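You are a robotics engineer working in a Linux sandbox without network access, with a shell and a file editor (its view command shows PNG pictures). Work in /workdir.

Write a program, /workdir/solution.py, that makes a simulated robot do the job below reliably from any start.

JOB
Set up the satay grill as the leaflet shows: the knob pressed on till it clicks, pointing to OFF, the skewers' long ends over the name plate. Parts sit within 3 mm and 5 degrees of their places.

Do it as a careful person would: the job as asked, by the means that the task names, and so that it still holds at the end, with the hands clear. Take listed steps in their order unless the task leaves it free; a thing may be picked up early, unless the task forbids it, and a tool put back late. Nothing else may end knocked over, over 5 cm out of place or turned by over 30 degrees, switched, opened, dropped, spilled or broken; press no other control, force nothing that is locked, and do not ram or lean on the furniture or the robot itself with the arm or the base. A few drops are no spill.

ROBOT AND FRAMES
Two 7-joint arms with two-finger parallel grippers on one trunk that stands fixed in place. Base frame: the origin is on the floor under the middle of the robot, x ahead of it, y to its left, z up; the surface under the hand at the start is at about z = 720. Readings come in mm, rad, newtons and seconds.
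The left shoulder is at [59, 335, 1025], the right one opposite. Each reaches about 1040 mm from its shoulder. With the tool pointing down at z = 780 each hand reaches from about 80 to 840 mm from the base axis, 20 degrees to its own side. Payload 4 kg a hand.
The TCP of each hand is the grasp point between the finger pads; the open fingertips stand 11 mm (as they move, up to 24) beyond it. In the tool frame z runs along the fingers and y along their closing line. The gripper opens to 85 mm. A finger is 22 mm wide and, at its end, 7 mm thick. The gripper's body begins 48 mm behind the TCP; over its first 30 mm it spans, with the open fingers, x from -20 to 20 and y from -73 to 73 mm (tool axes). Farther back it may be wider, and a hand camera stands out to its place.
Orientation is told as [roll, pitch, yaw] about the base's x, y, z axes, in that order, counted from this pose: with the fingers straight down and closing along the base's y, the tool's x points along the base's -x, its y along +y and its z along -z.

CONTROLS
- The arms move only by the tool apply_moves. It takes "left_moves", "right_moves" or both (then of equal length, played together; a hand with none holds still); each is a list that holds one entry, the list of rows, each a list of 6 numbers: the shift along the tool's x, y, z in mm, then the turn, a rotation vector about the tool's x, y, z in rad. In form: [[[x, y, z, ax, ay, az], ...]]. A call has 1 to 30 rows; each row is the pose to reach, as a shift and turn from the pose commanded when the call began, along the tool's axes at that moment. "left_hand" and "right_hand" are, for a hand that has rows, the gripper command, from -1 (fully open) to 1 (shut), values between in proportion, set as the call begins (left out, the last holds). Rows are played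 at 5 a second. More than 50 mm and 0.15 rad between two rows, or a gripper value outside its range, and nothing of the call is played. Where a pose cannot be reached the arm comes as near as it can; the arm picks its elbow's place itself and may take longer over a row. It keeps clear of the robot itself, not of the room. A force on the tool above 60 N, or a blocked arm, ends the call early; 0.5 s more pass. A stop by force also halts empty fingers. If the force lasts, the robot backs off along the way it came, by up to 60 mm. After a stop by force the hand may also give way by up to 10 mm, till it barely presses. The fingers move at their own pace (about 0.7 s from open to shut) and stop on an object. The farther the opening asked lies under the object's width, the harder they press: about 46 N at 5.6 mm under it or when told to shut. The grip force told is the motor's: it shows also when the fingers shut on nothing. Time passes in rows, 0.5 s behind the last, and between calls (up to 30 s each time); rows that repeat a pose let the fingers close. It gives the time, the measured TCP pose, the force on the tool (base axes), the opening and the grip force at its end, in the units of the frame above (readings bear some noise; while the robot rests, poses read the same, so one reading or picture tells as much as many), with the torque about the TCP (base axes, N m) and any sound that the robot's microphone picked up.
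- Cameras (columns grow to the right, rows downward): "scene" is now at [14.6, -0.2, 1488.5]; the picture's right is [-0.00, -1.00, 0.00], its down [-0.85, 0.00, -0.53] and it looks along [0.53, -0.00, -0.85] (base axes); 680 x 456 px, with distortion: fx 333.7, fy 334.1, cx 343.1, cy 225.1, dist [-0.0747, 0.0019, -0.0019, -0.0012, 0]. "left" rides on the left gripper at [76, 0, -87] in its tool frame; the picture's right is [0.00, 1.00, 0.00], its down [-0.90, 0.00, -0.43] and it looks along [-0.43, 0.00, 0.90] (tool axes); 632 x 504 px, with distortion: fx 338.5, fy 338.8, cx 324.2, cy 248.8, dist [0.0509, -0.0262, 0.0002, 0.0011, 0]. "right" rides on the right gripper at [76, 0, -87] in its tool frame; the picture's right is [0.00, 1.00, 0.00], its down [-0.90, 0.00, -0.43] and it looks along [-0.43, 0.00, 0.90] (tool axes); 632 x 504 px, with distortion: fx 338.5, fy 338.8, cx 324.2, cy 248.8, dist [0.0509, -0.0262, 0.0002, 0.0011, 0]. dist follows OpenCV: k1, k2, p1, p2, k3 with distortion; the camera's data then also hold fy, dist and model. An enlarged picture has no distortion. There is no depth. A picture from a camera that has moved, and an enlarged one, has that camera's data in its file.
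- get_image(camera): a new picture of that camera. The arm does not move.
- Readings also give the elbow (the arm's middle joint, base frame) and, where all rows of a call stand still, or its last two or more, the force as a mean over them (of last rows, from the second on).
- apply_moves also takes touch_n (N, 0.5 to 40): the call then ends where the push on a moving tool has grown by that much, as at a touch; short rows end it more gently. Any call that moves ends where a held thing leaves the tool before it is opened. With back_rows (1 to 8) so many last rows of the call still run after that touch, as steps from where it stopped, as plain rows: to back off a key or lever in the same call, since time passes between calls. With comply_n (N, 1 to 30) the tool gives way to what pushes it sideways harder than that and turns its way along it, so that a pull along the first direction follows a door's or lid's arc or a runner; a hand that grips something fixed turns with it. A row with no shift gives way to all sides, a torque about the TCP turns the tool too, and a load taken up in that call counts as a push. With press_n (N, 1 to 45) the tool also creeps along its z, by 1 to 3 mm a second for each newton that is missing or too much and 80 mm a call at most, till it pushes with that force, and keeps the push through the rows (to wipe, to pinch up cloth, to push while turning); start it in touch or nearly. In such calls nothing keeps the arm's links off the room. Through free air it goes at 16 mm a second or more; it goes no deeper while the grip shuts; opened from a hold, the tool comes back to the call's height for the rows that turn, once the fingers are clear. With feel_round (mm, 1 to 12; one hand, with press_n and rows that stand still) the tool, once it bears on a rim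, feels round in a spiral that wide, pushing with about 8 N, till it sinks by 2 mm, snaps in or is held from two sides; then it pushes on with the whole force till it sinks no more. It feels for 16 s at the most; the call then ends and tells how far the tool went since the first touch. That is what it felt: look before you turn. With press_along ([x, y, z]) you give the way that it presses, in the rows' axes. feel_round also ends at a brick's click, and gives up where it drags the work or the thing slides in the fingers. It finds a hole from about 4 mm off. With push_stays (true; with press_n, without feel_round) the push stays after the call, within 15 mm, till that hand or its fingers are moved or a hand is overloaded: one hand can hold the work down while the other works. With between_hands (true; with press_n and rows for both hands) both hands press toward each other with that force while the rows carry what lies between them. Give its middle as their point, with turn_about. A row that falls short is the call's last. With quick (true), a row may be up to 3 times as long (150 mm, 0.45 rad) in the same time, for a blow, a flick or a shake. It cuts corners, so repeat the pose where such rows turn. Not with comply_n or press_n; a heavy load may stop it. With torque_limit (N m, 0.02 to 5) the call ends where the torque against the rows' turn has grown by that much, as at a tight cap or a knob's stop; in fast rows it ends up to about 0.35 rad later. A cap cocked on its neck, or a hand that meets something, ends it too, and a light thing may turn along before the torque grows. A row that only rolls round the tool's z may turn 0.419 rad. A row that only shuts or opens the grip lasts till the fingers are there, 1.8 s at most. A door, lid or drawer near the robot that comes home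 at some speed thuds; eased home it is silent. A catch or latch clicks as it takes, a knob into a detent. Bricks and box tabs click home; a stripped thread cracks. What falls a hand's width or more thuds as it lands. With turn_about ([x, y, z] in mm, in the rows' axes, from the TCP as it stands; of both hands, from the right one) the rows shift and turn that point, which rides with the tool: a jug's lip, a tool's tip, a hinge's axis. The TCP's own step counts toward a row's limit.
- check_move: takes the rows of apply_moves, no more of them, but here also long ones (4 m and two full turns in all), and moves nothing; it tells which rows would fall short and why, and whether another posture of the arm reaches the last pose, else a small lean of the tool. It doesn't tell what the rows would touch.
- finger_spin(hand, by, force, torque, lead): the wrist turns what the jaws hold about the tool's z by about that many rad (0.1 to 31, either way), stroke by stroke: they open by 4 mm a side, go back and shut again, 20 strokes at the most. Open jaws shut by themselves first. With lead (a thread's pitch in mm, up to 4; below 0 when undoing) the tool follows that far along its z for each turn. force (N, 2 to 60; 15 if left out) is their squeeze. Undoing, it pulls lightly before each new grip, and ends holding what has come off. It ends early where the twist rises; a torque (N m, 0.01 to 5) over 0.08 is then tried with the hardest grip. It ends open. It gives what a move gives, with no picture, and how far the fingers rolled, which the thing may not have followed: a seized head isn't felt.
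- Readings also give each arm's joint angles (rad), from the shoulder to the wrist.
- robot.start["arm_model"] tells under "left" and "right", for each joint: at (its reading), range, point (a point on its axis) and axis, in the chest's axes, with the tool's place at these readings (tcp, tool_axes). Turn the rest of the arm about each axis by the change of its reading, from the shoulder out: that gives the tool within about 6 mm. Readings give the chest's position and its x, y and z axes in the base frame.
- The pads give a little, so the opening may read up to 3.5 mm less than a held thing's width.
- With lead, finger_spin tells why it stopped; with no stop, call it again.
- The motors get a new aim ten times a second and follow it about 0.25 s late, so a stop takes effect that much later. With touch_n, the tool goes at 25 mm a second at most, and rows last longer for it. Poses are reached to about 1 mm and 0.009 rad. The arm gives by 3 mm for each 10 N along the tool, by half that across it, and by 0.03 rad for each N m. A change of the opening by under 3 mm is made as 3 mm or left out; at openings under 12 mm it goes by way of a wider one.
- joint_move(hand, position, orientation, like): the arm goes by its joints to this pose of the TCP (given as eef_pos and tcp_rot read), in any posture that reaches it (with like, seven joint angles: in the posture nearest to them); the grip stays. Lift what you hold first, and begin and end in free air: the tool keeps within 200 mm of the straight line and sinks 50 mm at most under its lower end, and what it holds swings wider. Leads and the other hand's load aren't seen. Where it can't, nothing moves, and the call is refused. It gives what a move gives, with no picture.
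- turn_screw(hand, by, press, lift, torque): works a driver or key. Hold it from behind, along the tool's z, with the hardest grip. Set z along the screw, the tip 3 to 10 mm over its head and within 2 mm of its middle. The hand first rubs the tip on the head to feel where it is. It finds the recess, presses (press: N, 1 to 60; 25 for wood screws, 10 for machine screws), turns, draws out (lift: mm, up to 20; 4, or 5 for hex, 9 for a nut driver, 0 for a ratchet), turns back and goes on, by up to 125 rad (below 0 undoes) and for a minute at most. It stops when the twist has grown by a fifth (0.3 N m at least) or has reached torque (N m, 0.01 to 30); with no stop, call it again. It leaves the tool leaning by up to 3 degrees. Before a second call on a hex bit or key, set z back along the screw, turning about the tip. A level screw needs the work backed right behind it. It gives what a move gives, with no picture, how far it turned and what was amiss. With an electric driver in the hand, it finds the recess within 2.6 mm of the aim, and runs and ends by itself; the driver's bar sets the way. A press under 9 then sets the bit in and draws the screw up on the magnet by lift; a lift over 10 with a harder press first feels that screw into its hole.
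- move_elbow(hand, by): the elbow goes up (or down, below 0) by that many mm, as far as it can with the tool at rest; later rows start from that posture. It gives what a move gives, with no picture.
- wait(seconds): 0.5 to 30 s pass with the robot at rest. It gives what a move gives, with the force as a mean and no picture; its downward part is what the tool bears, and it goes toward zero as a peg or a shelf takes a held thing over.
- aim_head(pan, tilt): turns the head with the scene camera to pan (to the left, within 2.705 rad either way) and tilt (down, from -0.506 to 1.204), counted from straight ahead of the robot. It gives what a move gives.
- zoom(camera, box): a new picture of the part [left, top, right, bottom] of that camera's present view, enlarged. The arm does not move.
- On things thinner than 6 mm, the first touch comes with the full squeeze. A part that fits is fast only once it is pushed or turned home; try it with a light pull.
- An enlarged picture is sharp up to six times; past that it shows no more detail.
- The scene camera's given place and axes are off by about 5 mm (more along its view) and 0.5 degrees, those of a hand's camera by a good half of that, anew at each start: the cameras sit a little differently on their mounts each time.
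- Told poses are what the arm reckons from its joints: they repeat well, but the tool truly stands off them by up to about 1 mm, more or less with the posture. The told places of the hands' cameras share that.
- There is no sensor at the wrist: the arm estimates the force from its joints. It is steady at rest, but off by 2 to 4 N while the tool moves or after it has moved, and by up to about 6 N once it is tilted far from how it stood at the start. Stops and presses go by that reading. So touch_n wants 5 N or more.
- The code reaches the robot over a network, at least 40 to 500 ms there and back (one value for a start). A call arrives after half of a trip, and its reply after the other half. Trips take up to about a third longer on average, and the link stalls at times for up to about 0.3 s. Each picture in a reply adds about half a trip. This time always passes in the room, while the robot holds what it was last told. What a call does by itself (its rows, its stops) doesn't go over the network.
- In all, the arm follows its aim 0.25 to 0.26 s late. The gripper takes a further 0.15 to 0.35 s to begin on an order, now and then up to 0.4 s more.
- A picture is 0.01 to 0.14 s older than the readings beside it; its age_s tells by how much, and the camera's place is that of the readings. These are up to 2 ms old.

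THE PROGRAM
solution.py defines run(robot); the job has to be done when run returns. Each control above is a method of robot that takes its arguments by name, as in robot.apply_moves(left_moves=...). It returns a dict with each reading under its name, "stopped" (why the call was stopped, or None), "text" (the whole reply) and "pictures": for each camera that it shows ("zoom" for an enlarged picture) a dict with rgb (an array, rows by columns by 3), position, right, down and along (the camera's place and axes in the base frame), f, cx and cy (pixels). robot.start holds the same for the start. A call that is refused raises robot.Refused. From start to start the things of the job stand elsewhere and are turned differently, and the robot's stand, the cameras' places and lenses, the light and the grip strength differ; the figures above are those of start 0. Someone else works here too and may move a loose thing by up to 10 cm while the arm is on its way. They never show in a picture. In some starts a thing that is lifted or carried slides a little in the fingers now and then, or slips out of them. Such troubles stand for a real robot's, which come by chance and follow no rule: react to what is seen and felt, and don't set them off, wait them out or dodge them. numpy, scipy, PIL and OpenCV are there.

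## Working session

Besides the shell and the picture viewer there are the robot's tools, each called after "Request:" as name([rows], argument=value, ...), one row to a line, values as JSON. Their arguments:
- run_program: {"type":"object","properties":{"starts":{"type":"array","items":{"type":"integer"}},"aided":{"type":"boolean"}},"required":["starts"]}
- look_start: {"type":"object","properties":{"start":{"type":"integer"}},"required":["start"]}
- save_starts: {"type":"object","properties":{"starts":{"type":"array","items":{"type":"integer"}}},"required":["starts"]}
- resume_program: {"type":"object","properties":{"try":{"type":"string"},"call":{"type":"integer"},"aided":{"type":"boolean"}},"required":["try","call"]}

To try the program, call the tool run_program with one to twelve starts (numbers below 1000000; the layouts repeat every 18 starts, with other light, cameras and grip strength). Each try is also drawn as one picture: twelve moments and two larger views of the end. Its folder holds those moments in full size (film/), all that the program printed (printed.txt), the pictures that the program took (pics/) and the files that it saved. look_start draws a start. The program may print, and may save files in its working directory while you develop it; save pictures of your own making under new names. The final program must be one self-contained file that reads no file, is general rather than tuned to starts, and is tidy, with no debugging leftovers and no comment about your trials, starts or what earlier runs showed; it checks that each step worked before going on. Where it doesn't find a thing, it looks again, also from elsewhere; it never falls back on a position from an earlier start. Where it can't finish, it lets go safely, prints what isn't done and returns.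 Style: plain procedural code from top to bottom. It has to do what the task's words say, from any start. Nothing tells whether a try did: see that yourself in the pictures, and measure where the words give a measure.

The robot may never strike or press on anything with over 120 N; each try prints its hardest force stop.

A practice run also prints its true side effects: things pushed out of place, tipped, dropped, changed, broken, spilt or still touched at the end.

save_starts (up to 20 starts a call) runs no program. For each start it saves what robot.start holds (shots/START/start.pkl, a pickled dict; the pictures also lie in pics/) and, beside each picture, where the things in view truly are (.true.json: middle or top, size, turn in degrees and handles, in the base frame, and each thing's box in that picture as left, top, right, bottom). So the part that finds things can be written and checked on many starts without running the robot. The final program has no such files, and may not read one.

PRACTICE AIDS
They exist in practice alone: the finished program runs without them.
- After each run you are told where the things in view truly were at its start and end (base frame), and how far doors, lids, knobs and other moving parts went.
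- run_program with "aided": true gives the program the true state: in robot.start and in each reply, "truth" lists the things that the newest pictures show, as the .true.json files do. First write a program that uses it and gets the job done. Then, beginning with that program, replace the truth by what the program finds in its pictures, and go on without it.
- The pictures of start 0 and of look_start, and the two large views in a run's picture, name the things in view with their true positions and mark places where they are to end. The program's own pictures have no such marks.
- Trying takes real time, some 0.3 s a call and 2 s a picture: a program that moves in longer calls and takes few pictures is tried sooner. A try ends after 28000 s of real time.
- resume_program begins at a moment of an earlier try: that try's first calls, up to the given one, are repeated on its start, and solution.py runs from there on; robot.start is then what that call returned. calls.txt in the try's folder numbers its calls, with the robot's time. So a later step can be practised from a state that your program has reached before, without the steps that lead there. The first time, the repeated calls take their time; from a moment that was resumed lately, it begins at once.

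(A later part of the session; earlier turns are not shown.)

```bash
cd /workdir; ls; wc -l dev/*.py; cat dev/p0_head.py dev/p1_solid.py
```

```text
dev
mont.py
pics
runs
shots
solution.py
start0
tab.py
   49 dev/base.py
    6 dev/f1.py
   12 dev/f2.py
   51 dev/f3.py
   41 dev/f4.py
   84 dev/fitpar.py
   39 dev/g1.py
   19 dev/g2.py
   87 dev/models_p.py
   57 dev/p0_head.py
  126 dev/p1_solid.py
  116 dev/p2_shapes.py
  158 dev/p3_edge.py
  217 dev/p5_motion.py
   42 dev/p6_calib.py
   74 dev/p7_plan.py
   12 dev/show.py
   14 dev/t.py
   67 dev/tri.py
   26 dev/util.py
  114 dev/x_flow1.py
 1411 total
import functools
import itertools

import numpy as np
import cv2
from scipy.spatial.transform import Rotation


# ---------------------------------------------------------------- geometry

def turn(axis, degrees):
    axis = np.eye(3)['xyz'.index(axis)] if isinstance(axis, str) else unit(axis)
    return Rotation.from_rotvec(axis * np.radians(degrees)).as_matrix()


def unit(v):
    v = np.asarray(v, float)
    return v / np.maximum(np.linalg.norm(v, axis=-1, keepdims=True), 1e-12)


def frame(place=(0, 0, 0), axes=None):
    pose = np.eye(4)
    pose[:3, 3] = place
    if axes is not None:
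        pose[:3, :3] = axes
    return pose


def inverse(pose):
    return frame(-pose[:3, :3].T @ pose[:3, 3], pose[:3, :3].T)


def carry(pose, points):
    return np.asarray(points, float) @ pose[:3, :3].T + pose[:3, 3]


def shifted(pose, by):
    return frame(pose[:3, 3] + by, pose[:3, :3])


def nudged(pose, step):
    """The pose shifted by step[:3] and turned about its own origin by the rotation vector step[3:]."""
    return frame(pose[:3, 3] + step[:3], Rotation.from_rotvec(step[3:]).as_matrix() @ pose[:3, :3])


def difference(pose, origin):
    """The step that nudges origin into pose."""
    spin = Rotation.from_matrix(pose[:3, :3] @ origin[:3, :3].T).as_rotvec()
    return np.r_[pose[:3, 3] - origin[:3, 3], spin]


def heading(pose):
    return np.degrees(np.arctan2(pose[1, 0], pose[0, 0]))


def angle_between(a, b):
    return np.degrees(np.arccos(np.clip(unit(a) @ unit(b), -1, 1)))


# ---------------------------------------------------------------- building shapes from convex solids

def loft(rings, paint=None, hides=True, traced=True):
    """A convex solid through rings of equally many corners: its face planes and its edges with their two faces."""
    rings = np.asarray(rings, float)
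    middle = rings.mean((0, 1))

    def planes_of(faces):
        centre = faces.mean(-2, keepdims=True)
        normal = unit(np.cross(faces - centre, np.roll(faces, -1, -2) - centre).sum(-2))
        normal *= np.sign((normal * (centre[..., 0, :] - middle)).sum(-1, keepdims=True))
        return np.concatenate([normal, -(normal * centre[..., 0, :]).sum(-1, keepdims=True)], -1)

    before = np.roll(rings, 1, 1)
    sides = planes_of(np.stack([before[:-1], rings[:-1], rings[1:], before[1:]], 2))
    caps = planes_of(rings[[0, -1]])
    bands = np.concatenate([caps[:1, None] + 0 * sides[:1], sides, caps[1:, None] + 0 * sides[:1]])[..., :3]
    round_edges = np.stack([before, rings, bands[:-1], bands[1:]], 2)
    long_edges = np.stack([rings[:-1], rings[1:], bands[1:-1], np.roll(bands[1:-1], -1, 1)], 2)
    return dict(planes=np.concatenate([caps, sides.reshape(-1, 4)]), corners=rings.reshape(-1, 3),
                edges=np.concatenate([round_edges, long_edges]).reshape(-1, 4, 3), paint=paint, hides=hides, traced=traced)


def ring(outline, axis, at):
    return np.insert(np.asarray(outline, float), 'xyz'.index(axis), at, axis=1)


def prism(outline, axis, start, end, **more):
    return loft([ring(outline, axis, start), ring(outline, axis, end)], **more)


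def rectangle(xs, ys, radius=0):
    """An outline, with rounded corners if a radius is given."""
    (x0, x1), (y0, y1) = sorted(xs), sorted(ys)
    centres = [(x1 - radius, y1 - radius), (x0 + radius, y1 - radius), (x0 + radius, y0 + radius), (x1 - radius, y0 + radius)]
    angles = np.radians([0, 30, 60, 90] if radius else [0])
    return np.array([(x + radius * np.cos(a + k * np.pi / 2), y + radius * np.sin(a + k * np.pi / 2))
                     for k, (x, y) in enumerate(centres) for a in angles])


def circle(x, y, radius, n):
    angles = np.arange(n) * 2 * np.pi / n
    return np.c_[x + radius * np.cos(angles), y + radius * np.sin(angles)]


def block(xs, ys, zs, **more):
    return prism(rectangle(xs, ys), 'z', *zs, **more)


def rounded_block(xs, ys, zs, radius, **more):
    """A block whose upright and top edges are rounded."""
    rings = [ring(rectangle(xs, ys, radius), 'z', zs[0])]
    for a in np.radians([0, 30, 60, 85]):
        inset = radius * (1 - np.cos(a))
        outline = rectangle((xs[0] + inset, xs[1] - inset), (ys[0] + inset, ys[1] - inset), radius - inset)
        rings.append(ring(outline, 'z', zs[1] - radius * (1 - np.sin(a))))
    return loft(rings, **more)


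def round_solid(axis, centre, profile, n, **more):
    """A solid of revolution; the profile lists (place along the axis, radius)."""
    return loft([ring(circle(*centre, radius, n), axis, at) for at, radius in profile], **more)


def mark(outline, z, paint=None):
    """A flat printed figure or the mouth of a hole, facing up."""
    corners = ring(outline, 'z', z)
    edges = [[a, b, (0, 0, 1), (0, 0, 1)] for a, b in zip(np.roll(corners, 1, 0), corners)]
    return dict(planes=None, edges=np.array(edges, float), corners=corners, paint=paint, hides=False, traced=True)


def points_along(edges, spacing):
    """Evenly spaced points on the edges: each point's edge, its place and the length that it stands for."""
    length = np.linalg.norm(edges[:, 1] - edges[:, 0], axis=1)
    counts = np.where(length > 0.3, np.ceil(length / spacing), 0).astype(int)
    index = np.repeat(np.arange(len(edges)), counts)
    part = (np.arange(len(index)) - np.repeat(np.cumsum(counts) - counts, counts) + 0.5) / counts[index]
    return index, edges[index, 0] + part[:, None] * (edges[index, 1] - edges[index, 0]), length[index] / counts[index]


def shape(solids, spacing):
    """Solids joined into one shape, with points along those edges that can show in a picture."""
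    edges = np.concatenate([s['edges'] for s in solids if s['traced']])
    owner = np.concatenate([[i] * len(s['edges']) for i, s in enumerate(solids) if s['traced']])
    index, points, length = points_along(edges, spacing)
    keep = np.ones(len(index), bool)
    for i, solid in enumerate(solids):
        if solid['hides']:
            normals = solid['planes'][:, :3].T
            heights = points @ normals + solid['planes'][:, 3]
            flush = (np.abs(heights) < 0.02) & (np.maximum(edges[index, 2] @ normals, edges[index, 3] @ normals) > 0.98)
            outside = heights.max(1)
            keep &= (owner[index] == i) | (outside > 0.02) | ((outside > -0.05) & ~flush.any(1))
    index = index[keep]
    a, b = edges[index, 2], edges[index, 3]
    printed = np.array([s['planes'] is None for s in solids])[owner[index]]
    bodies = [s for s in solids if s['hides']]
    hull = np.concatenate([np.r_[s['corners'], points_along(s['edges'], 4 * spacing)[1]] for s in bodies])
    hull = hull[np.unique(np.round(hull / spacing), axis=0, return_index=True)[1]]
    return dict(points=points[keep], along=unit(edges[index, 1] - edges[index, 0]), faces=(a, b),
                length=length[keep], sharp=printed | ((a * b).sum(1) < 0.8), solids=solids,
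                planes=np.concatenate([s['planes'] for s in bodies]).astype(np.float32),
                starts=np.cumsum([0] + [len(s['planes']) for s in bodies[:-1]]),
                hull=hull, box=np.array([hull.min(0), hull.max(0)]), radius=np.linalg.norm(hull, axis=1).max())


def distances(model, pose, points, within=25):
    """About how far each point is from the shape (below 0: inside), up to a limit."""
    points = carry(inverse(pose), points)
    near = ((points > model['box'][0] - within) & (points < model['box'][1] + within)).all(1)
    result = np.full(len(points), float(within))
    if near.any():
        heights = points[near].astype(np.float32) @ model['planes'][:, :3].T + model['planes'][:, 3]
        result[near] = np.minimum(np.maximum.reduceat(heights, model['starts'], axis=1).min(1), within)
    return result


def clearance(model, pose, others):
    """The least gap between a shape and some others, each given with its pose."""
    points = carry(pose, model['hull'])
    gap = 25
    for other, where in others:
        gap = min(gap, distances(other, where, points).min(), distances(model, pose, carry(where, other['hull'])).min())
    return gap
```

```bash
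cd /workdir; cat dev/p2_shapes.py dev/p3_edge.py
```

```text
# ---------------------------------------------------------------- the kit, in mm
# Grill frame: the middle of the firebox, on the board; x from the name plate to the back, y away from the console.
# Part frames: x along the part's grip, z up as the part is fitted.

def grill_shape():
    solids = [rounded_block((-104.5, 104.5), (-210.8, -133.5), (13.5, 80), 4.4, paint='red'),
              mark(rectangle((-99.5, 10), (-205.9, -138.3)), 80.1, paint='black'),
              mark([(-23.2, -176.6), (-11.2, -172.2), (-23.2, -167.8)], 80.2),
              round_solid('z', (-60, -172.2), [(80, 3), (90, 3), (92, 2)], 12),
              round_solid('z', (0, -115), [(36, 4), (45, 4), (48, 2.5)], 12),
              block((-55, 55), (-130, 130), (12, 20))]
    solids += [mark(rectangle((x, x + 3.9), (-195.9, -148.2)), 80.1) for x in 22.1 + 14.05 * np.arange(6)]
    for s in (-1, 1):
        solids += [block((-55, 55), (s * 130, s * 133), (12, 85)),
                   block((s * 55, s * 58), (-133, 133), (12, 82.5)),
                   block((s * 55, s * 69), (-133, 133), (82.5, 85), paint='steel'),
                   block((s * 43, s * 55), (-130, 130), (55.3, 58)),
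                   prism([(s * 130, 20), (s * 100, 20), (s * 100, 28.5), (s * 104.2, 36), (s * 130, 36)], 'x', -20, 20),
                   block((s * 40.5, s * 46), (-100, 100), (20, 28), traced=False),
                   block((s * 9, s * 14), (110, 122), (36, 55), traced=False)]
        solids += [prism([(y - 3, 58), (y + 3, 58), (y + 3, 62), (y, 68), (y - 3, 62)], 'x', s * 44, s * 55)
                   for y in (-126, -42, 42, 126)]
        solids += [round_solid('z', (s * 62, y), [(85, 2.5), (96, 2.5), (98, 1.5)], 12) for y in (-124.1, 124.1)]
    return shape(solids, 3)


def bench_shape():
    """What the hands keep off: board, table, platter, burner rests, the wall beside them and the leaflet behind."""
    solids = [block((-215, 115), (-466, 414), (-15, 0)),
              block((-255, 470), (-516, 480), (-60, -15)),
              block((-205, 105), (200, 410), (0, 4)),
              block((-500, 500), (-600, -516), (-60, 900)),
              prism([(118, -15), (230, 300), (400, 300), (400, -15)], 'y', -516, 130)]
    solids += [block((-196 + s * 9, -196 + s * 18), (y - 6, y + 6), (0, 23)) for s in (-1, 1) for y in (-36, 104)]
    return shape(solids, 6)


def liner_shape():
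    solids = [loft([ring(rectangle((-98, 98), (-38, 38), 5.8), 'z', 0), ring(rectangle((-99.1, 99.1), (-39.1, 39.1), 5.8), 'z', 10.1)], hides=False),
              rounded_block((-39.4, 39.4), (-5.9, 5.9), (1.5, 17.8), 1, paint='steel'),
              block((-96, 96), (-36, 36), (0.2, 1.5), paint='steel', traced=False)]
    for s in (-1, 1):
        solids += [block((-94, 94), (s * 37, s * 37.8), (0.2, 9.5), traced=False),
                   block((s * 97, s * 97.8), (-34, 34), (0.2, 9.5), traced=False)]
    return shape(solids, 2)


def burner_shape():
    solids = [round_solid('x', (0, 0), [(-123.3, 8), (113, 8)], 24, paint='steel'),
              round_solid('z', (115, 0), [(-13.9, 9.45), (6.5, 9.45), (7.5, 9), (8, 8)], 24, paint='brass')]
    solids += [mark(circle(x, 0, 1.3, 6), 8.1) for x in 95.1 - 7.51 * np.arange(27)]
    return shape(solids, 2)


def tent_shape():
    solids = [rounded_block((-16, 16), (-3, 3), (15, 32), 1, paint='steel')]
    for s in (-1, 1):
        solids += [block((-38.1, 38.1), (s * 42, s * 54.1), (0, 2.1), paint='steel'),
                   prism([(0, 14.7), (s * 42, 0), (s * 42, 2.1), (0, 16.8)], 'x', -38.1, 38.1, paint='steel')]
    return shape(solids, 2)


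def rail_shape():
    solids = [block((-117, 117), (-5, 5), (0, 16), paint='steel')]
    solids += [prism([(x - 16.9, 16), (x + 16.9, 16), (x + 9.1, 26), (x - 9.1, 26)], 'y', -3, 3, paint='steel') for x in range(-76, 77, 38)]
    for s in (-1, 1):
        solids += [block((s * 117, s * 131), (-6.45, 6.45), (0, 7.7)),
                   mark(circle(s * 124.1, 0, 3.15, 14), 7.75),
                   prism([(s * 97.2, 16), (s * 117, 16), (s * 117, 26), (s * 105, 26)], 'y', -3, 3, paint='steel')]
    return shape(solids, 2)


def knob_shape():
    return shape([round_solid('z', (0, 0), [(0, 18), (13, 18)], 32, paint='black'),
                  rounded_block((-17.5, 17.5), (-5.95, 5.95), (12, 28), 2, paint='black'),
                  mark([(1.8, -3.9), (16.5, 0), (1.8, 3.9)], 28.4, paint='white')], 1)


def skewer_shape():
    """The origin is the middle of the meat; the long end points along x."""
    return shape([round_solid('x', (0, 0), [(-76.5, 0.3), (-67, 1.75), (115.2, 1.75)], 12, paint='bamboo'),
                  round_solid('x', (0, 0), [(-43, 4), (-38, 8.5), (32, 8.5), (43, 3)], 12, paint='meat', traced=False)], 2)


def fingertip(opening):
    """How far the fingertips stand beyond the TCP."""
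    return np.sqrt(57.15 ** 2 - (opening / 2 - 5.8) ** 2) - 32.4


@functools.lru_cache(maxsize=None)
def hand_shape(opening):
    """The gripper with its linkage, camera and wrist, in the tool frame."""
    tip, y = fingertip(opening), opening / 2
    swing = np.arcsin(36.7 / 57.15) - np.arcsin((y - 5.8) / 57.15)
    knuckle = np.array([30.6, -82.8]) + 31.8 * np.array([np.cos(swing - 0.13), np.sin(swing - 0.13)])
    joint = np.array([y + 25.7, tip - 51.2])
    out = 7 * unit((joint - knuckle)[::-1] * (1, -1))
    link = [joint + out, joint + (0, 7), (y, tip - 46), (12, -83), (31, -92), knuckle - (0, 7), knuckle + (6, -3), knuckle + out]
    link = cv2.convexHull(np.array(link, np.float32))[:, 0]
    solids = [prism([(-20, -48), (20, -48), (40, -80), (-40, -80)], 'x', -15, 15, traced=False),
              block((-38, 38), (-43, 43), (-140, -80), traced=False),
              block((62, 94), (-16, 16), (-120, -80), traced=False),
              block((0, 90), (-48, 48), (-195, -155), traced=False),
              round_solid('z', (0, 0), [(-340, 47), (-140, 47)], 8, traced=False)]
    for s in (-1, 1):
        solids += [prism(rectangle((-10.7, 10.7), (tip - 39.7, tip), 4), 'y', s * y, s * (y + 6.75)),
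                   prism([(s * (y + 6.8), tip - 6), (s * (y + 12.5), tip - 8), (s * (y + 14.5), tip - 44), (s * (y + 6.8), tip - 44)], 'x', -7.5, 7.5, traced=False),
                   prism(link * (s, 1), 'x', -13, 13, traced=False),
                   prism([(s * (y + 1), tip - 52), (s * (y + 14), tip - 47), (s * 19, -76), (s * 6, -80)], 'x', -19.5, 19.5, traced=False)]
    return shape(solids, 1.5)


SHAPES = dict(grill=grill_shape(), bench=bench_shape(), liner=liner_shape(), burner=burner_shape(), tent=tent_shape(),
              rail=rail_shape(), knob=knob_shape(), skewer=skewer_shape())


# ---------------------------------------------------------------- pictures and edges

def make_view(picture, mount=None):
    """A picture with its camera; mount is the camera's true pose as seen from its told pose."""
    told = frame(picture['position'], np.column_stack([picture['right'], picture['down'], picture['along']]))
    told[:3, :3] = Rotation.from_matrix(told[:3, :3]).as_matrix()
    rgb = np.asarray(picture['rgb'], np.float32)
    log = np.log(cv2.GaussianBlur(rgb, (0, 0), 0.6) + 24)
    red, green, blue = cv2.split(log)
    tones = cv2.merge([(red + green + blue) / 3, 1.2 * (red - blue), 1.2 * (red + blue) - 2.4 * green])
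    tones[..., 1:] = cv2.GaussianBlur(tones[..., 1:], (0, 0), 0.6)
    return dict(told=told, pose=told if mount is None else told @ mount, rgb=rgb, tones=tones,
                focal=np.array([picture['f'], picture.get('fy', picture['f'])]),
                centre=np.array([picture['cx'], picture['cy']]),
                lens=np.array(picture.get('dist', np.zeros(5)), float), blockers=[])


def project(view, points):
    """Pixels and depths of points; what lies far outside the field of view gets a negative depth."""
    seen = carry(inverse(view['pose']), points)
    depth = np.maximum(seen[..., 2], 1)
    x, y = seen[..., 0] / depth, seen[..., 1] / depth
    k1, k2, p1, p2, k3 = view['lens']
    r2 = np.minimum(x * x + y * y, 2.5)
    gain = 1 + r2 * (k1 + r2 * (k2 + r2 * k3))
    bent = np.stack([x * gain + 2 * p1 * x * y + p2 * (r2 + 2 * x * x), y * gain + p1 * (r2 + 2 * y * y) + 2 * p2 * x * y], -1)
    return bent * view['focal'] + view['centre'], np.where((seen[..., 2] > 20) & (r2 < 2.5), depth, -1)


def in_picture(view, pixels, depth, margin=3):
    height, width = view['rgb'].shape[:2]
    return (depth > 0) & (pixels > margin).all(-1) & (pixels < (width - 1 - margin, height - 1 - margin)).all(-1)


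def hidden_by(model, pose, eye, points, slack=0.4):
    """Which points the shape hides from the eye."""
    back = inverse(pose)
    eye, points = carry(back, eye), carry(back, points)
    rays = eye - points
    length = np.linalg.norm(rays, axis=1)
    rays /= length[:, None]
    hidden = np.zeros(len(points), bool)
    near = np.linalg.norm(np.cross(points, rays), axis=1) < model['radius']
    if near.any():
        normals = model['planes'][:, :3].T
        gap = points[near].astype(np.float32) @ normals + model['planes'][:, 3] + 0.05
        rate = rays[near].astype(np.float32) @ normals
        rate[rate == 0] = 1e-9
        cut = -gap / rate
        enter = np.maximum.reduceat(np.where(rate < 0, cut, -1e9), model['starts'], axis=1)
        leave = np.minimum.reduceat(np.where(rate > 0, cut, 1e9), model['starts'], axis=1)
        hidden[near] = (np.maximum(enter, slack) < np.minimum(leave, length[near, None] - 30)).any(1)
    return hidden


def outline_points(view, model, pose, others=()):
    """The shape's edge points that show in the view."""
    eye = view['pose'][:3, 3]
    sight = unit(carry(inverse(pose), eye) - model['points'])
    a, b = [(sight * face).sum(1) for face in model['faces']]
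    shows = (a * b < 0) | (model['sharp'] & (np.minimum(a, b) > 0))
    shows &= np.abs((sight * model['along']).sum(1)) < 0.97
    index = np.flatnonzero(shows)
    points = carry(pose, model['points'][index])
    index = index[in_picture(view, *project(view, points))]
    for blocker, where in [(model, pose), *view['blockers'], *others]:
        if len(index):
            index = index[~hidden_by(blocker, where, eye, carry(pose, model['points'][index]))]
    return index


def pixel_frames(view, model, pose, index):
    """For edge points: place, pixel, and the edge's direction and normal in the picture."""
    points = carry(pose, model['points'][index])
    pixels = project(view, points)[0]
    along = unit(project(view, points + 0.1 * model['along'][index] @ pose[:3, :3].T)[0] - pixels)
    return points, pixels, along, along[:, ::-1] * (1, -1)


def sample(image, pixels):
    pixels = pixels.astype(np.float32)
    flat = pixels.reshape(len(pixels), -1, 2)
    values = cv2.remap(image, flat[..., 0], flat[..., 1], cv2.INTER_LINEAR, borderMode=cv2.BORDER_REPLICATE)
    return values.reshape(pixels.shape[:-1] + image.shape[2:])


def edge_profile(view, pixels, along, normal, reach):
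    """The strength of the picture's edges that run along a model edge, at half-pixel steps across it."""
    offsets = np.arange(-2 * int(np.ceil(reach)) - 3, 2 * int(np.ceil(reach)) + 4) / 2
    line = pixels[:, None] + offsets[:, None] * normal[:, None]
    strips = [sample(view['tones'], line + k * along[:, None]) for k in (-1.5, 0, 1.5)]
    mean = sum(strips) / 3
    across = np.linalg.norm(mean[:, 4:] - mean[:, :-4], axis=-1) / 2
    lengthwise = np.linalg.norm(strips[2] - strips[0], axis=-1)[:, 2:-2] / 3
    return offsets[2:-2], np.maximum(across - 1.2 * lengthwise, 0), across


def nearest_edges(view, pixels, along, normal, reach):
    """For each point the offset of the likeliest edge within reach, and the trust in it."""
    offsets, clean, strength = edge_profile(view, pixels, along, normal, reach)
    middle = strength[:, 1:-1]
    peaks = (middle >= strength[:, :-2]) & (middle > strength[:, 2:])
    trust = clean[:, 1:-1] ** 2 / (clean[:, 1:-1] ** 2 + 0.025 ** 2)
    merit = peaks * trust * (0.15 + middle) ** 0.5 * np.exp(-(offsets[1:-1] / reach) ** 2)
    rows, best = np.arange(len(pixels)), merit.argmax(1)
    before, top, after = strength[rows, best], strength[rows, best + 1], strength[rows, best + 2]
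    fine = np.clip(0.25 * (before - after) / np.minimum(before - 2 * top + after, -1e-6), -0.3, 0.3)
    return offsets[best + 1] + fine, trust[rows, best] * (merit[rows, best] > 0)


def edge_slopes(view, points, normal):
    """How many pixels a point moves across its edge for each mm along the base axes."""
    pixels = project(view, points)[0]
    return np.stack([((project(view, points + 0.05 * e)[0] - pixels) * normal).sum(1) / 0.05 for e in np.eye(3)], 1)


def read_edges(view, model, pose, index, reach):
    """The picture's edges near the shape's (within reach mm): the points, their slopes, misses and weights."""
    points, pixels, along, normal = pixel_frames(view, model, pose, index)
    slopes = edge_slopes(view, points, normal)
    scale = np.linalg.norm(slopes, axis=1)
    reach = max(1.2, reach * np.median(scale))
    miss, trust = nearest_edges(view, pixels, along, normal, reach)
    share = np.minimum(model['length'][index] * scale / 6, 1)
    return points, slopes, miss, 4 * share * trust / (1 + (2 * miss / reach) ** 2) ** 2


def refine(views, model, pose, doubt, reaches, others=(), expected=None):
    """Pull a pose onto the pictures' edges. The doubt (mm, degrees; in the shape's axes) ties it to the expected one."""
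    expected = pose if expected is None else expected
    axes = np.kron(np.eye(2), expected[:3, :3])
    tie = axes @ np.diag(np.r_[doubt[:3], np.radians(doubt[3:])] ** -2.0) @ axes.T
    for step, reach in enumerate(reaches):
        if step % 3 == 0:
            shown = [outline_points(view, model, pose, others) for view in views]
        stiffness, pull = tie.copy(), tie @ difference(expected, pose)
        for view, index in zip(views, shown):
            if len(index) > 3:
                points, slopes, miss, weight = read_edges(view, model, pose, index, reach)
                rows = np.c_[slopes, np.cross(points - pose[:3, 3], slopes)]
                stiffness += rows.T @ (rows * weight[:, None])
                pull += rows.T @ (weight * miss)
        pose = nudged(pose, np.linalg.solve(stiffness, pull))
    return pose


def agreement(views, model, pose, others=()):
    """The share of the shape's visible edges that the pictures bear out, and their length in mm."""
    found = total = 0
    for view in views:
        index = outline_points(view, model, pose, others)
        if len(index) > 3:
            miss, trust = nearest_edges(view, *pixel_frames(view, model, pose, index)[1:], 2)
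            found += model['length'][index] @ (trust * np.exp(-(miss / 1.1) ** 2))
            total += model['length'][index].sum()
    return found / max(total, 1), total
```

```bash
cd /workdir; cat dev/p5_motion.py dev/p6_calib.py
```

```text
# ---------------------------------------------------------------- moving the arms

WORLD = {}
DOWN = np.diag([-1.0, 1, -1])
CAMERA_PLACE = np.array([76.0, 0, -87])
CAMERA_AXIS = unit([-0.43, 0, 0.90])
OPEN = 85


def ask(control, **arguments):
    reply = getattr(WORLD['robot'], control)(**arguments)
    WORLD['readings'].update(reply)
    return reply


def reading(hand, name):
    return np.array(WORLD['readings'][f'{hand}_{name}'], float)


def tool_pose(hand):
    return frame(reading(hand, 'eef_pos'), Rotation.from_euler('xyz', reading(hand, 'tcp_rot')).as_matrix() @ DOWN)


def gripper(opening):
    return hand_shape(int(round(float(opening))))


def measure_arms(start):
    """Each arm's shoulder, the distance from TCP to wrist, and the farthest that the wrist gets from the shoulder."""
    chest = frame(start['chest position'], np.transpose(start['chest axes']))
    arms = {}
    for hand, arm in start['arm_model'].items():
        points = carry(chest, arm['point'] + [arm['tcp']])
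        upper, fore, tool = np.linalg.norm(np.diff(points[1::2], axis=0), axis=1)
        arms[hand] = dict(shoulder=np.r_[points[0, :2], points[1, 2]], tool=tool, span=upper + fore)
    return arms


def wrist_offset(hand, pose):
    arm = WORLD['arms'][hand]
    return carry(pose, (0, 0, -arm['tool'])) - arm['shoulder']


def spare_reach(hand, pose):
    return WORLD['arms'][hand]['span'] - np.linalg.norm(wrist_offset(hand, pose))


def coordinates(hand, pose, near=0):
    """A tool pose as place, yaw and lean (rad), and the wrist's twist from the middle of its range."""
    up = -pose[:3, 2]
    lean = unit([-up[1], up[0], 0]) * np.arccos(np.clip(up[2], -1, 1))
    upright = Rotation.from_rotvec(-lean).as_matrix() @ pose[:3, :3] @ DOWN
    x, y = wrist_offset(hand, pose)[:2]
    middle = np.arctan2(y, x) + np.pi
    twist = (np.radians(heading(upright)) - middle - near + np.pi) % (2 * np.pi) - np.pi + near
    return np.r_[pose[:3, 3], middle + twist, lean[:2]], np.degrees(twist)


def present_coordinates(hand):
    last_joint = reading(hand, 'joint angles')[6]
    return coordinates(hand, tool_pose(hand), last_joint if hand == 'right' else -last_joint)[0]


def pose_at(point):
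    return frame(point[:3], (Rotation.from_rotvec([*point[4:], 0]) * Rotation.from_rotvec([0, 0, point[3]])).as_matrix() @ DOWN)


def play(hand, poses, opening=None, **options):
    """Run the tool through the poses, one a row; ends early if the robot stops."""
    if opening is not None:
        options[f'{hand}_hand'] = float(np.clip(1 - 2 * opening / OPEN, -1, 1))
    base = tool_pose(hand)
    for first in range(0, len(poses), 30):
        steps = [inverse(base) @ pose for pose in poses[first:first + 30]]
        rows = [np.r_[step[:3, 3], Rotation.from_matrix(step[:3, :3]).as_rotvec()].tolist() for step in steps]
        reply = ask('apply_moves', **{f'{hand}_moves': [rows]}, **options)
        base = base @ steps[-1]
        if reply['stopped'] or np.linalg.norm(tool_pose(hand)[:3, 3] - base[:3, 3]) > 12:
            break
    return reply


def glide(hand, points, pace=40, opening=None, dwell=1):
    """Move through the points (see coordinates), easing in and out at each; pace is in mm a row."""
    poses, here = [], present_coordinates(hand)
    for there in points:
        rows = max(np.linalg.norm(there[:3] - here[:3]) / pace, np.linalg.norm(there[3:] - here[3:]) / 0.14)
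        count = int(np.ceil(rows)) + 2
        speeds = np.minimum(np.minimum(np.arange(count) + 1, np.arange(count)[::-1] + 0.5) / 2, 1)
        poses += [pose_at(here + part * (there - here)) for part in np.cumsum(speeds) / speeds.sum()]
        here = there
    return play(hand, poses + poses[-1:] * dwell, opening)


def step_to(hand, pose, pace=20, opening=None, dwell=1):
    """A short straight move."""
    here = present_coordinates(hand)
    there = coordinates(hand, pose)[0]
    there[3] = here[3] + (there[3] - here[3] + np.pi) % (2 * np.pi) - np.pi
    return glide(hand, [there], pace, opening, dwell)


def settle(hand, pose):
    """Take up what the last move fell short of the pose."""
    for _ in range(2):
        miss = difference(pose, tool_pose(hand))
        if np.linalg.norm(miss[:3]) > 0.3 or np.linalg.norm(miss[3:]) > 0.0025:
            play(hand, [nudged(tool_pose(hand), miss * part) for part in (0.5, 1, 1)])


def creep(hand, by, pace=3, force=9):
    """Move straight and slowly, ending at a touch; returns how many mm short it ended."""
    start, length = tool_pose(hand), np.linalg.norm(by)
    count = int(np.clip(np.ceil(length / pace), 1, 29))
    play(hand, [shifted(start, np.multiply(by, k / count)) for k in [*range(1, count + 1), count]], touch_n=force)
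    return length - (tool_pose(hand)[:3, 3] - start[:3, 3]) @ unit(by)


def set_opening(hand, opening):
    play(hand, [tool_pose(hand)] * 5, opening)
    return reading(hand, 'grip_width')


def obstacles(but=None):
    """Everything that stands on the bench, as shapes with poses."""
    return [(SHAPES['bench'], WORLD['bench'])] + things(but)


def things(but=None):
    parts = [part for part in WORLD['parts'] if part is not but and part['pose'] is not None]
    return [(SHAPES['grill'], WORLD['grill'])] + [(SHAPES[part['kind']], part['pose']) for part in parts]


def keep_elbow_in(hand):
    """Raise an elbow that has swung out towards the end of the bench."""
    if abs(carry(inverse(WORLD['bench']), reading(hand, 'elbow'))[1]) > 415 and hand == 'right':
        ask('move_elbow', hand=hand, by=60)


def route(hand, goal, opening, load=None):
    """The lowest clear way to a tool pose: up, across (turning evenly, late or early) and down."""
    here, there = present_coordinates(hand), coordinates(hand, goal)[0]
    around = obstacles(load)

    def gap_at(point):
        pose = pose_at(point)
        gap = clearance(gripper(opening), pose, around)
        if load:
            gap = min(gap, clearance(SHAPES[load['kind']], pose @ load['held'], around))
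        return min(gap, spare_reach(hand, pose) + 12)

    def gap_along(a, b, enough):
        least = 25
        for part in np.linspace(0, 1, 2 + int(np.linalg.norm((b - a) * (1, 1, 1, 130, 200, 200)) / 22)):
            least = min(least, gap_at(a + part * (b - a)))
            if least < enough:
                break
        return least

    wanted = min(16, gap_at(here) - 1, gap_at(there) - 1)
    if gap_along(here, there, wanted) >= max(wanted, 5):
        return [there]
    middle = carry(WORLD['bench'], (-130, 0, 0))
    best, best_gap = None, -np.inf
    for level in max(here[2], there[2]) + np.array([0, 15, 30, 50, 75, 105, 140]):
        over_here, over_there = np.r_[here[:2], level, here[3:]], np.r_[there[:2], level, there[3:]]
        ends = min(gap_along(here, over_here, -np.inf), gap_along(over_there, there, -np.inf)) - wanted + 16
        late, early = np.r_[(over_here[:3] + over_there[:3]) / 2, here[3:]], np.r_[(over_here[:3] + over_there[:3]) / 2, there[3:]]
        inward = [np.r_[middle[0], late[1], level, point[3:]] for point in (here, there)]
        for between in ([], [late], [early], inward):
            way = [over_here, *between, over_there]
            gap = ends
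            for a, b in zip(way, way[1:]):
                gap = min(gap, gap_along(a, b, best_gap))
            if gap > best_gap + 0.5:
                best, best_gap = way + [there], gap
            if best_gap >= 15:
                break
        if best_gap >= 15:
            break
    return [point for point, last in zip(best, [here] + best) if np.abs(point - last).max() > 0.01]


def travel(hand, goal, opening=None, load=None):
    """Bring the tool to a pose through free air; tells whether it got there."""
    wide = max(reading(hand, 'grip_width'), opening or 0)
    reply = glide(hand, route(hand, goal, wide, load), 30 if load else 45, opening)
    if not reply['stopped']:
        keep_elbow_in(hand)
    miss = difference(goal, tool_pose(hand))
    return not reply['stopped'] and np.linalg.norm(miss[:3]) < 8 and np.linalg.norm(miss[3:]) < 0.06


def look(hand):
    """A picture from the hand's camera, with the hand itself marked as in the way."""
    view = make_view(ask('get_image', camera=hand)['pictures'][hand], WORLD['mounts'][hand])
    view.update(tool=tool_pose(hand), opening=reading(hand, 'grip_width'))
    view['blockers'] = [(gripper(view['opening']), view['tool'])]
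    return view


def viewpoint(hand, target, distance, axes):
    """A reachable, clear tool pose near the given orientation from which the camera looks at the target."""
    inward = np.cross((0, 0, 1), WORLD['arms'][hand]['shoulder'] - target)
    best, best_cost = None, np.inf
    for farther in (0, 30, 60, 100):
        for lean in (0, 8, 16, 24, 32, 42):
            leaning = turn(inward, lean) @ axes
            pose = frame(target - leaning @ (CAMERA_PLACE + (distance + farther) * CAMERA_AXIS), leaning)
            cost = farther / 3 + lean + 10 * max(0, 15 - spare_reach(hand, pose))
            if cost < best_cost:
                cost += 10 * max(0, 16 - clearance(gripper(OPEN), pose, obstacles()))
                if cost < best_cost:
                    best, best_cost = pose, cost
    return best


# ---------------------------------------------------------------- the grill's place and the cameras' mounts

def fit_mount(views, grill, grill_doubt, fingers=True):
    """Fit a camera's mount error and the level grill's pose to the edges of the grill and the fingers."""
    mount, expected = np.eye(4), grill
    doubt = np.r_[[3] * 3, [0.006] * 3, [grill_doubt] * 3, 1e-5, 1e-5, grill_doubt / 200]
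    for step, reach in enumerate((5, 4, 3, 2.5, 2, 1.5, 1, 1, 0.7, 0.7, 0.5, 0.5)):
        for view in views:
            view['pose'] = view['told'] @ mount
        if step % 3 == 0:
            shown = [(view, SHAPES['grill'], outline_points(view, SHAPES['grill'], grill)) for view in views]
            shown += [(view, model, outline_points(dict(view, blockers=[]), model, view['tool']))
                      for view in views for model, _ in view['blockers'] if fingers]
        stiffness = np.diag(doubt ** -2.0)
        pull = stiffness @ np.r_[difference(np.eye(4), mount), difference(expected, grill)]
        for view, model, index in shown:
            if len(index) > 3:
                on_grill = model is SHAPES['grill']
                points, slopes, miss, weight = read_edges(view, model, grill if on_grill else view['tool'], index, reach)
                axes = view['told'][:3, :3]
                rows = np.c_[-slopes @ axes, -np.cross(points - view['pose'][:3, 3], slopes) @ axes,
                             slopes * on_grill, np.cross(points - grill[:3, 3], slopes) * on_grill]
                stiffness += rows.T @ (rows * weight[:, None])
                pull += rows.T @ (weight * miss)
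        change = np.linalg.solve(stiffness, pull)
        mount, grill = nudged(mount, change[:6]), nudged(grill, change[6:])
    for view in views:
        view['pose'] = view['told'] @ mount
    return mount, grill


def calibrate(hand, yaws, grill_doubt):
    """Look at the grill from several sides, to learn its pose and how the hand's camera sits."""
    views = []
    for yaw in yaws:
        axes = WORLD['grill'][:3, :3] @ turn('z', yaw) @ DOWN
        travel(hand, viewpoint(hand, carry(WORLD['grill'], (-10, -40, 70)), 290, axes), OPEN)
        views.append(look(hand))
    WORLD['mounts'][hand], grill = fit_mount(views, WORLD['grill'], grill_doubt)
    return grill, views
```

```bash
cd /workdir; cat dev/p7_plan.py dev/x_flow1.py
```

```text
# ---------------------------------------------------------------- planning grasps

# width: between the pads; floor: the fingertips' lowest level; spots: places along x, with their costs;
# round: any roll about x holds; distance: from which the part is looked at; stations: heights over its seat to check at.
KINDS = dict(
    liner=dict(hand='right', width=12, floor=6, spots={0: 0, 20: 6, -20: 6}, round=False, distance=220, stations=(78,)),
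    burner=dict(hand='right', width=16, floor=-7, spots={20: 0, 0: 4, 40: 5, -20: 12}, round=True, distance=230, stations=(60, 18)),
    tent=dict(hand='right', width=6, floor=18.5, spots={0: 0}, round=False, distance=190, stations=(38,)),
    rail=dict(hand='right', width=10, floor=4, spots={0: 0, 25: 8, -25: 8}, round=False, distance=230, stations=(20,)),
    knob=dict(hand='right', width=12, floor=14.5, spots={0: 0}, round=False, distance=170, stations=(19,)),
    skewer=dict(hand='left', width=3.5, floor=-4.5, spots={83: 0, 95: 6}, round=True, distance=210, stations=(22,)))


def seats():
    """The parts in the leaflet's order, each with its pose in the grill frame."""
    across, back = turn('z', -90), turn('z', 180)
    return ([('liner', frame((0, 0, 20), across)), ('burner', frame((0, 0, 50), across))]
            + [('tent', frame((0, y, 58), across)) for y in (84, 0, -84)]
            + [('rail', frame((x, 0, 85), across)) for x in (62, -62)]
            + [('knob', frame((-60, -172.2, 80.5)))]
            + [('skewer', frame((0, y, 102.75), back)) for y in (-95, -57, -19, 19, 57, 95)])


def twins(kind, pose):
    """The poses in which the part looks and fits the same."""
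    return [pose, pose @ frame(axes=turn('z', 180))] if kind in ('liner', 'tent', 'rail') else [pose]


def grip_pose(kind, spot, side, lean, roll):
    """The tool's pose in the part's frame: its camera towards side * x, leaning about the closing line, rolled about x."""
    about = KINDS[kind]
    axes = turn('y', lean) @ turn('z', 90 + 90 * side) @ DOWN
    centre = 0 if about['round'] else about['floor'] + 6
    tips = (spot, 0, about['floor'] - centre + 7 * abs(np.sin(np.radians(lean))))
    return frame((0, 0, centre), turn('x', roll)) @ frame(tips, axes) @ frame((0, 0, -fingertip(about['width'])))


def strain(hand, pose, rise):
    """A cost for tool poses near the end of the arm's reach or the wrist's range."""
    spare = min(spare_reach(hand, pose), spare_reach(hand, shifted(pose, (0, 0, rise))))
    twist = abs(coordinates(hand, pose)[1])
    return 0.5 * max(0, 30 - spare) + 20 * max(0, 10 - spare) + 0.04 * twist + 0.4 * max(0, twist - 135) + 3 * max(0, twist - 160)


def crowding(gap):
    return 1.5 * max(0, 5 - gap) + 30 * max(0, 1.5 - gap)


def plan_grasp(part, goal):
    """The best way to take the part so that it can be set down at the goal, or None."""
    kind, about = part['kind'], KINDS[part['kind']]
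    hand, around = about['hand'], obstacles(part)
    options = []
    for spot, side, lean, roll in itertools.product(about['spots'], (1, -1), (0, 10, -10, 20, -20, 30, -30), (0, 8, -8, 16, -16, 24, -24)):
        take = part['pose'] @ grip_pose(kind, spot, side, lean, roll)
        grip = grip_pose(kind, spot, side, lean, roll if about['round'] else 0)
        cost = about['spots'][spot] + 0.5 * abs(lean) + (0.3 if about['round'] else 0.8) * abs(roll) + strain(hand, take, 40)
        cost += {'burner': 10, 'knob': 15, 'skewer': 60}.get(kind, 0) * (side != (-1 if kind == 'skewer' else 1))
        for end in twins(kind, goal):
            options.append((cost + strain(hand, end @ grip, about['stations'][0]), take, grip, end))
    best, best_cost = None, 150
    for cost, take, grip, end in sorted(options, key=lambda option: option[0]):
        if cost >= best_cost:
            break
        for margin in (11, 7):
            opening = about['width'] + margin
            total = cost + (11 - margin) + crowding(min(clearance(gripper(opening), take @ frame((0, 0, -back)), around) for back in (0, 12)))
            if total < best_cost:
                total += crowding(clearance(gripper(about['width'] + 8), end @ grip, around))
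            if total < best_cost:
                best, best_cost = dict(take=take, grip=grip, goal=end, opening=opening, cost=total), total
    return best

import pickle,time
LOG=[];TRUTH={}
NAMES={'drip liner':'liner','burner tube':'burner','flame tent':'tent','notched rail':'rail','grill knob':'knob','satay skewer':'skewer','grill body':'grill'}
_ask=ask
def ask(control,**a):
    r=_ask(control,**a)
    extra=[l for l in r['text'].split('\n') if not l.startswith(('t:','left_','right_','chest','head pan'))]
    if control=='apply_moves':
        h='left' if 'left_moves' in a else 'right'
        print(f"   [{r['t']:.1f}] {h} n={len(a[h+'_moves'][0])} { {k:(round(v,2) if isinstance(v,float) else v) for k,v in a.items() if not k.endswith('moves')} } pos",r[h+'_eef_pos'],'rot',r[h+'_tcp_rot'],'F',r[h+'_wrist_force'],'w',r[h+'_grip_width'],r[h+'_grasp_force'],'elb',r[h+'_elbow'][1],'j7',r[h+'_joint angles'][6],r['stopped'] or '',extra or '')
    elif control!='get_image': print('   ',control,a,extra,r.get('right_elbow'))
    if r.get('pictures'):
        for c,p in r['pictures'].items():
            LOG.append(dict(p,cam=a.get('camera',c),st={k:v for k,v in WORLD['readings'].items() if k not in('pictures','text','truth','arm_model')},truth=r.get('truth'),tag=WORLD.get('tag',''),
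              parts=[dict(q) for q in WORLD['parts']],grill=WORLD.get('grill'),mounts=dict(WORLD['mounts'])))
    return r
def truth_pose(t):
    k=NAMES[t['name']];off=dict(liner=(0,0,-9),burner=(-.5,0,3),tent=(0,0,-16),rail=(0,0,-13),knob=(0,0,-14),skewer=(-20.5,0,0),grill=(0,40,-49))[k]
    return frame(t['centre'],turn('z',t['yaw']+dict(skewer=-90,grill=90,knob=90).get(k,0)))@frame(off)
def truths(kind,src=None):
    T=src or WORLD['readings']['truth']
    if isinstance(T,dict): T=T['things']
    return [t for t in T if NAMES.get(t['name'])==kind]
def fmt(p): return f"{p[:3,3].round(1)} yaw {heading(p):.2f} tilt {angle_between(p[:3,2],(0,0,1)):.1f}"
def fd(d): return f"{d[:3].round(2)} {np.degrees(d[3:]).round(2)}"
def local(p,o): return difference(inverse(o)@p,np.eye(4))
def do_part(kind,seat):
    about=KINDS[kind];hand=about['hand'];model=SHAPES[kind]
    loose=[p for p in WORLD['parts'] if p['kind']==kind and not p.get('done')]
    part=min(loose,key=lambda p:p['pose'][0,3]);part['done']=True
    goal=WORLD['grill']@seat
    print('==',kind,fmt(part['pose']))
    for k in range(3):
        plan=plan_grasp(part,goal)
        if not plan: print('NO PLAN');return
        WORLD['tag']=kind+' look'
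        travel(hand,viewpoint(hand,carry(part['pose'],model['box'].mean(0)),about['distance'],plan['take'][:3,:3]),OPEN)
        v=look(hand)
        ts=[t for t in truths(kind) if not any(p is not part and np.linalg.norm(p['pose'][:2,3]-truth_pose(t)[:2,3])<15 for p in WORLD['parts'] if p['kind']==kind)]
        if not ts: print('NOT SEEN');return
        t=min(ts,key=lambda t:np.linalg.norm(truth_pose(t)[:3,3]-part['pose'][:3,3]));print('truth',t)
        moved=np.linalg.norm(truth_pose(t)[:2,3]-part['pose'][:2,3]);part['pose']=truth_pose(t)
        if moved<10: break
        print('MOVED',moved)
    p=refine([v],model,part['pose'],(3,3,.3,.2,.2,2) if not t['tilt'] else (5,5,5,15,15,5),(2,1.5,1,.7,.5,.5) if not t['tilt'] else (8,8,6,6,4,4,3,3,2,2,1,1,.5),things(part))
    print('seen',fmt(p),agreement([v],model,p,things(part)));part['pose']=p
    plan=plan_grasp(part,goal)
    if not plan: print('NO PLAN');return
    print('plan',round(plan['cost'],1),fd(difference(plan['take'],frame(axes=DOWN))),plan['opening'])
    over=plan['take']@frame((0,0,-32))
    set_opening(hand,plan['opening'])
    travel(hand,over,plan['opening']);settle(hand,over)
    print('short',creep(hand,plan['take'][:3,3]-tool_pose(hand)[:3,3],4))
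    w=set_opening(hand,0)
    part['held']=inverse(plan['grip'])
    step_to(hand,shifted(tool_pose(hand),(0,0,20)),10)
    def in_hand(v):
        e=v['tool']@part['held']
        p=refine([v],model,e,(3,.4,3,3 if kind=='burner' else .5,3,.5),(3,3,2,1.5,1,.7,.5,.5),things(part))
        print('in hand',fd(local(p,v['tool']@inverse(plan['grip']))),agreement([v],model,p,things(part)),'est centre',carry(p,model['box'].mean(0)).round(1),[(t['centre'],t['yaw'],t['tilt']) for t in truths(kind) if np.linalg.norm(t['centre']-p[:3,3])<45])
        part['held']=inverse(v['tool'])@p
        return p
    WORLD['tag']=kind+' lifted'
    in_hand(look(hand))
    for i,hgt in enumerate(about['stations']):
        tgt=shifted(plan['goal'],(0,0,hgt))@inverse(part['held'])
        if i==0: travel(hand,tgt,load=part)
        else: step_to(hand,tgt,10)
        settle(hand,tgt)
        if reading(hand,'grip_width')<about['width']-4: print('LOST',reading(hand,'grip_width'));WORLD['tag']='lost';set_opening(hand,85);look(hand);part['pose']=frame((0,0,0));return
        WORLD['tag']=kind+' station'
        v=look(hand);p=in_hand(v);part['pose']=p
        g=refine([v],SHAPES['grill'],WORLD['grill'],(2,2,.5,.05,.05,.3),(2,1.5,1,.7,.5,.5),things()[1:])
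        print('grill',fd(local(g,WORLD['grill'])),agreement([v],SHAPES['grill'],g,things()[1:]))
        end=g@inverse(WORLD['grill'])@plan['goal']
        tgt=shifted(end,(0,0,hgt))@inverse(part['held']);settle(hand,tgt)
    if kind=='knob':
        print('short',creep(hand,(0,0,-hgt),2))
        for f in(20,45):
            r=play(hand,[tool_pose(hand)]*8,press_n=f)
            print('knob at',fd(local(tool_pose(hand)@part['held'],end)))
    else: print('short',creep(hand,(0,0,-hgt-.5),3))
    print('at',fd(local(tool_pose(hand)@part['held'],end)))
    set_opening(hand,about['width']+9)
    part['pose']=end
    step_to(hand,shifted(tool_pose(hand),(0,0,hgt+15)),15)
    WORLD['tag']=kind+' check'
    travel(hand,viewpoint(hand,carry(end,model['box'].mean(0)),about['distance'],tool_pose(hand)[:3,:3]),OPEN)
    v=look(hand);p=refine([v],model,end,(3,3,3,3,3,3),(2,1.5,1,.7,.5,.5),things(part))
    print('RESULT',kind,fd(local(p,end)),agreement([v],model,p,things(part)),[(t['centre'],t['yaw'],t['tilt']) for t in truths(kind) if np.linalg.norm(t['centre']-p[:3,3])<30])
def park(hand):
    s=1 if hand=='left' else -1
    travel(hand,frame((330,s*350 if s>0 else -300,1000),turn('z',s*90)@DOWN),OPEN)
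def run(robot):
    np.set_printoptions(suppress=True)
    WORLD.update(robot=robot,readings=dict(robot.start),arms=measure_arms(robot.start),mounts=dict(left=np.eye(4),right=np.eye(4)),parts=[])
    print(WORLD['arms'])
    T0=robot.start['truth']
    b=truths('burner')[0]['centre'];WORLD['grill']=WORLD['bench']=frame((b[0]+196,b[1]-34.3,735))
    for k in KINDS:
        for t in truths(k): WORLD['parts'].append(dict(kind=k,pose=truth_pose(t)))
    print(len(WORLD['parts']))
    try:
        park('left')
        WORLD['tag']='cal'
        g,vs=calibrate('right',(-90,-180,-270),10);print('grill',fmt(g),fd(difference(WORLD['mounts']['right'],np.eye(4))),agreement(vs,SHAPES['grill'],g));WORLD['grill']=WORLD['bench']=g
        for kind,seat in seats():
            if kind=='skewer' and 'lcal' not in WORLD:
                park('right');WORLD['tag']='cal'
                g,vs=calibrate('left',(90,180,270),2);WORLD['lcal']=1;print('grill',fmt(g),fd(difference(WORLD['mounts']['left'],np.eye(4))),agreement(vs,SHAPES['grill'],g))
            t=time.process_time();do_part(kind,seat);print('cpu',round(time.process_time()-t,1))
        park('left')
    finally: pickle.dump(LOG,open('log.pkl','wb'))
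```

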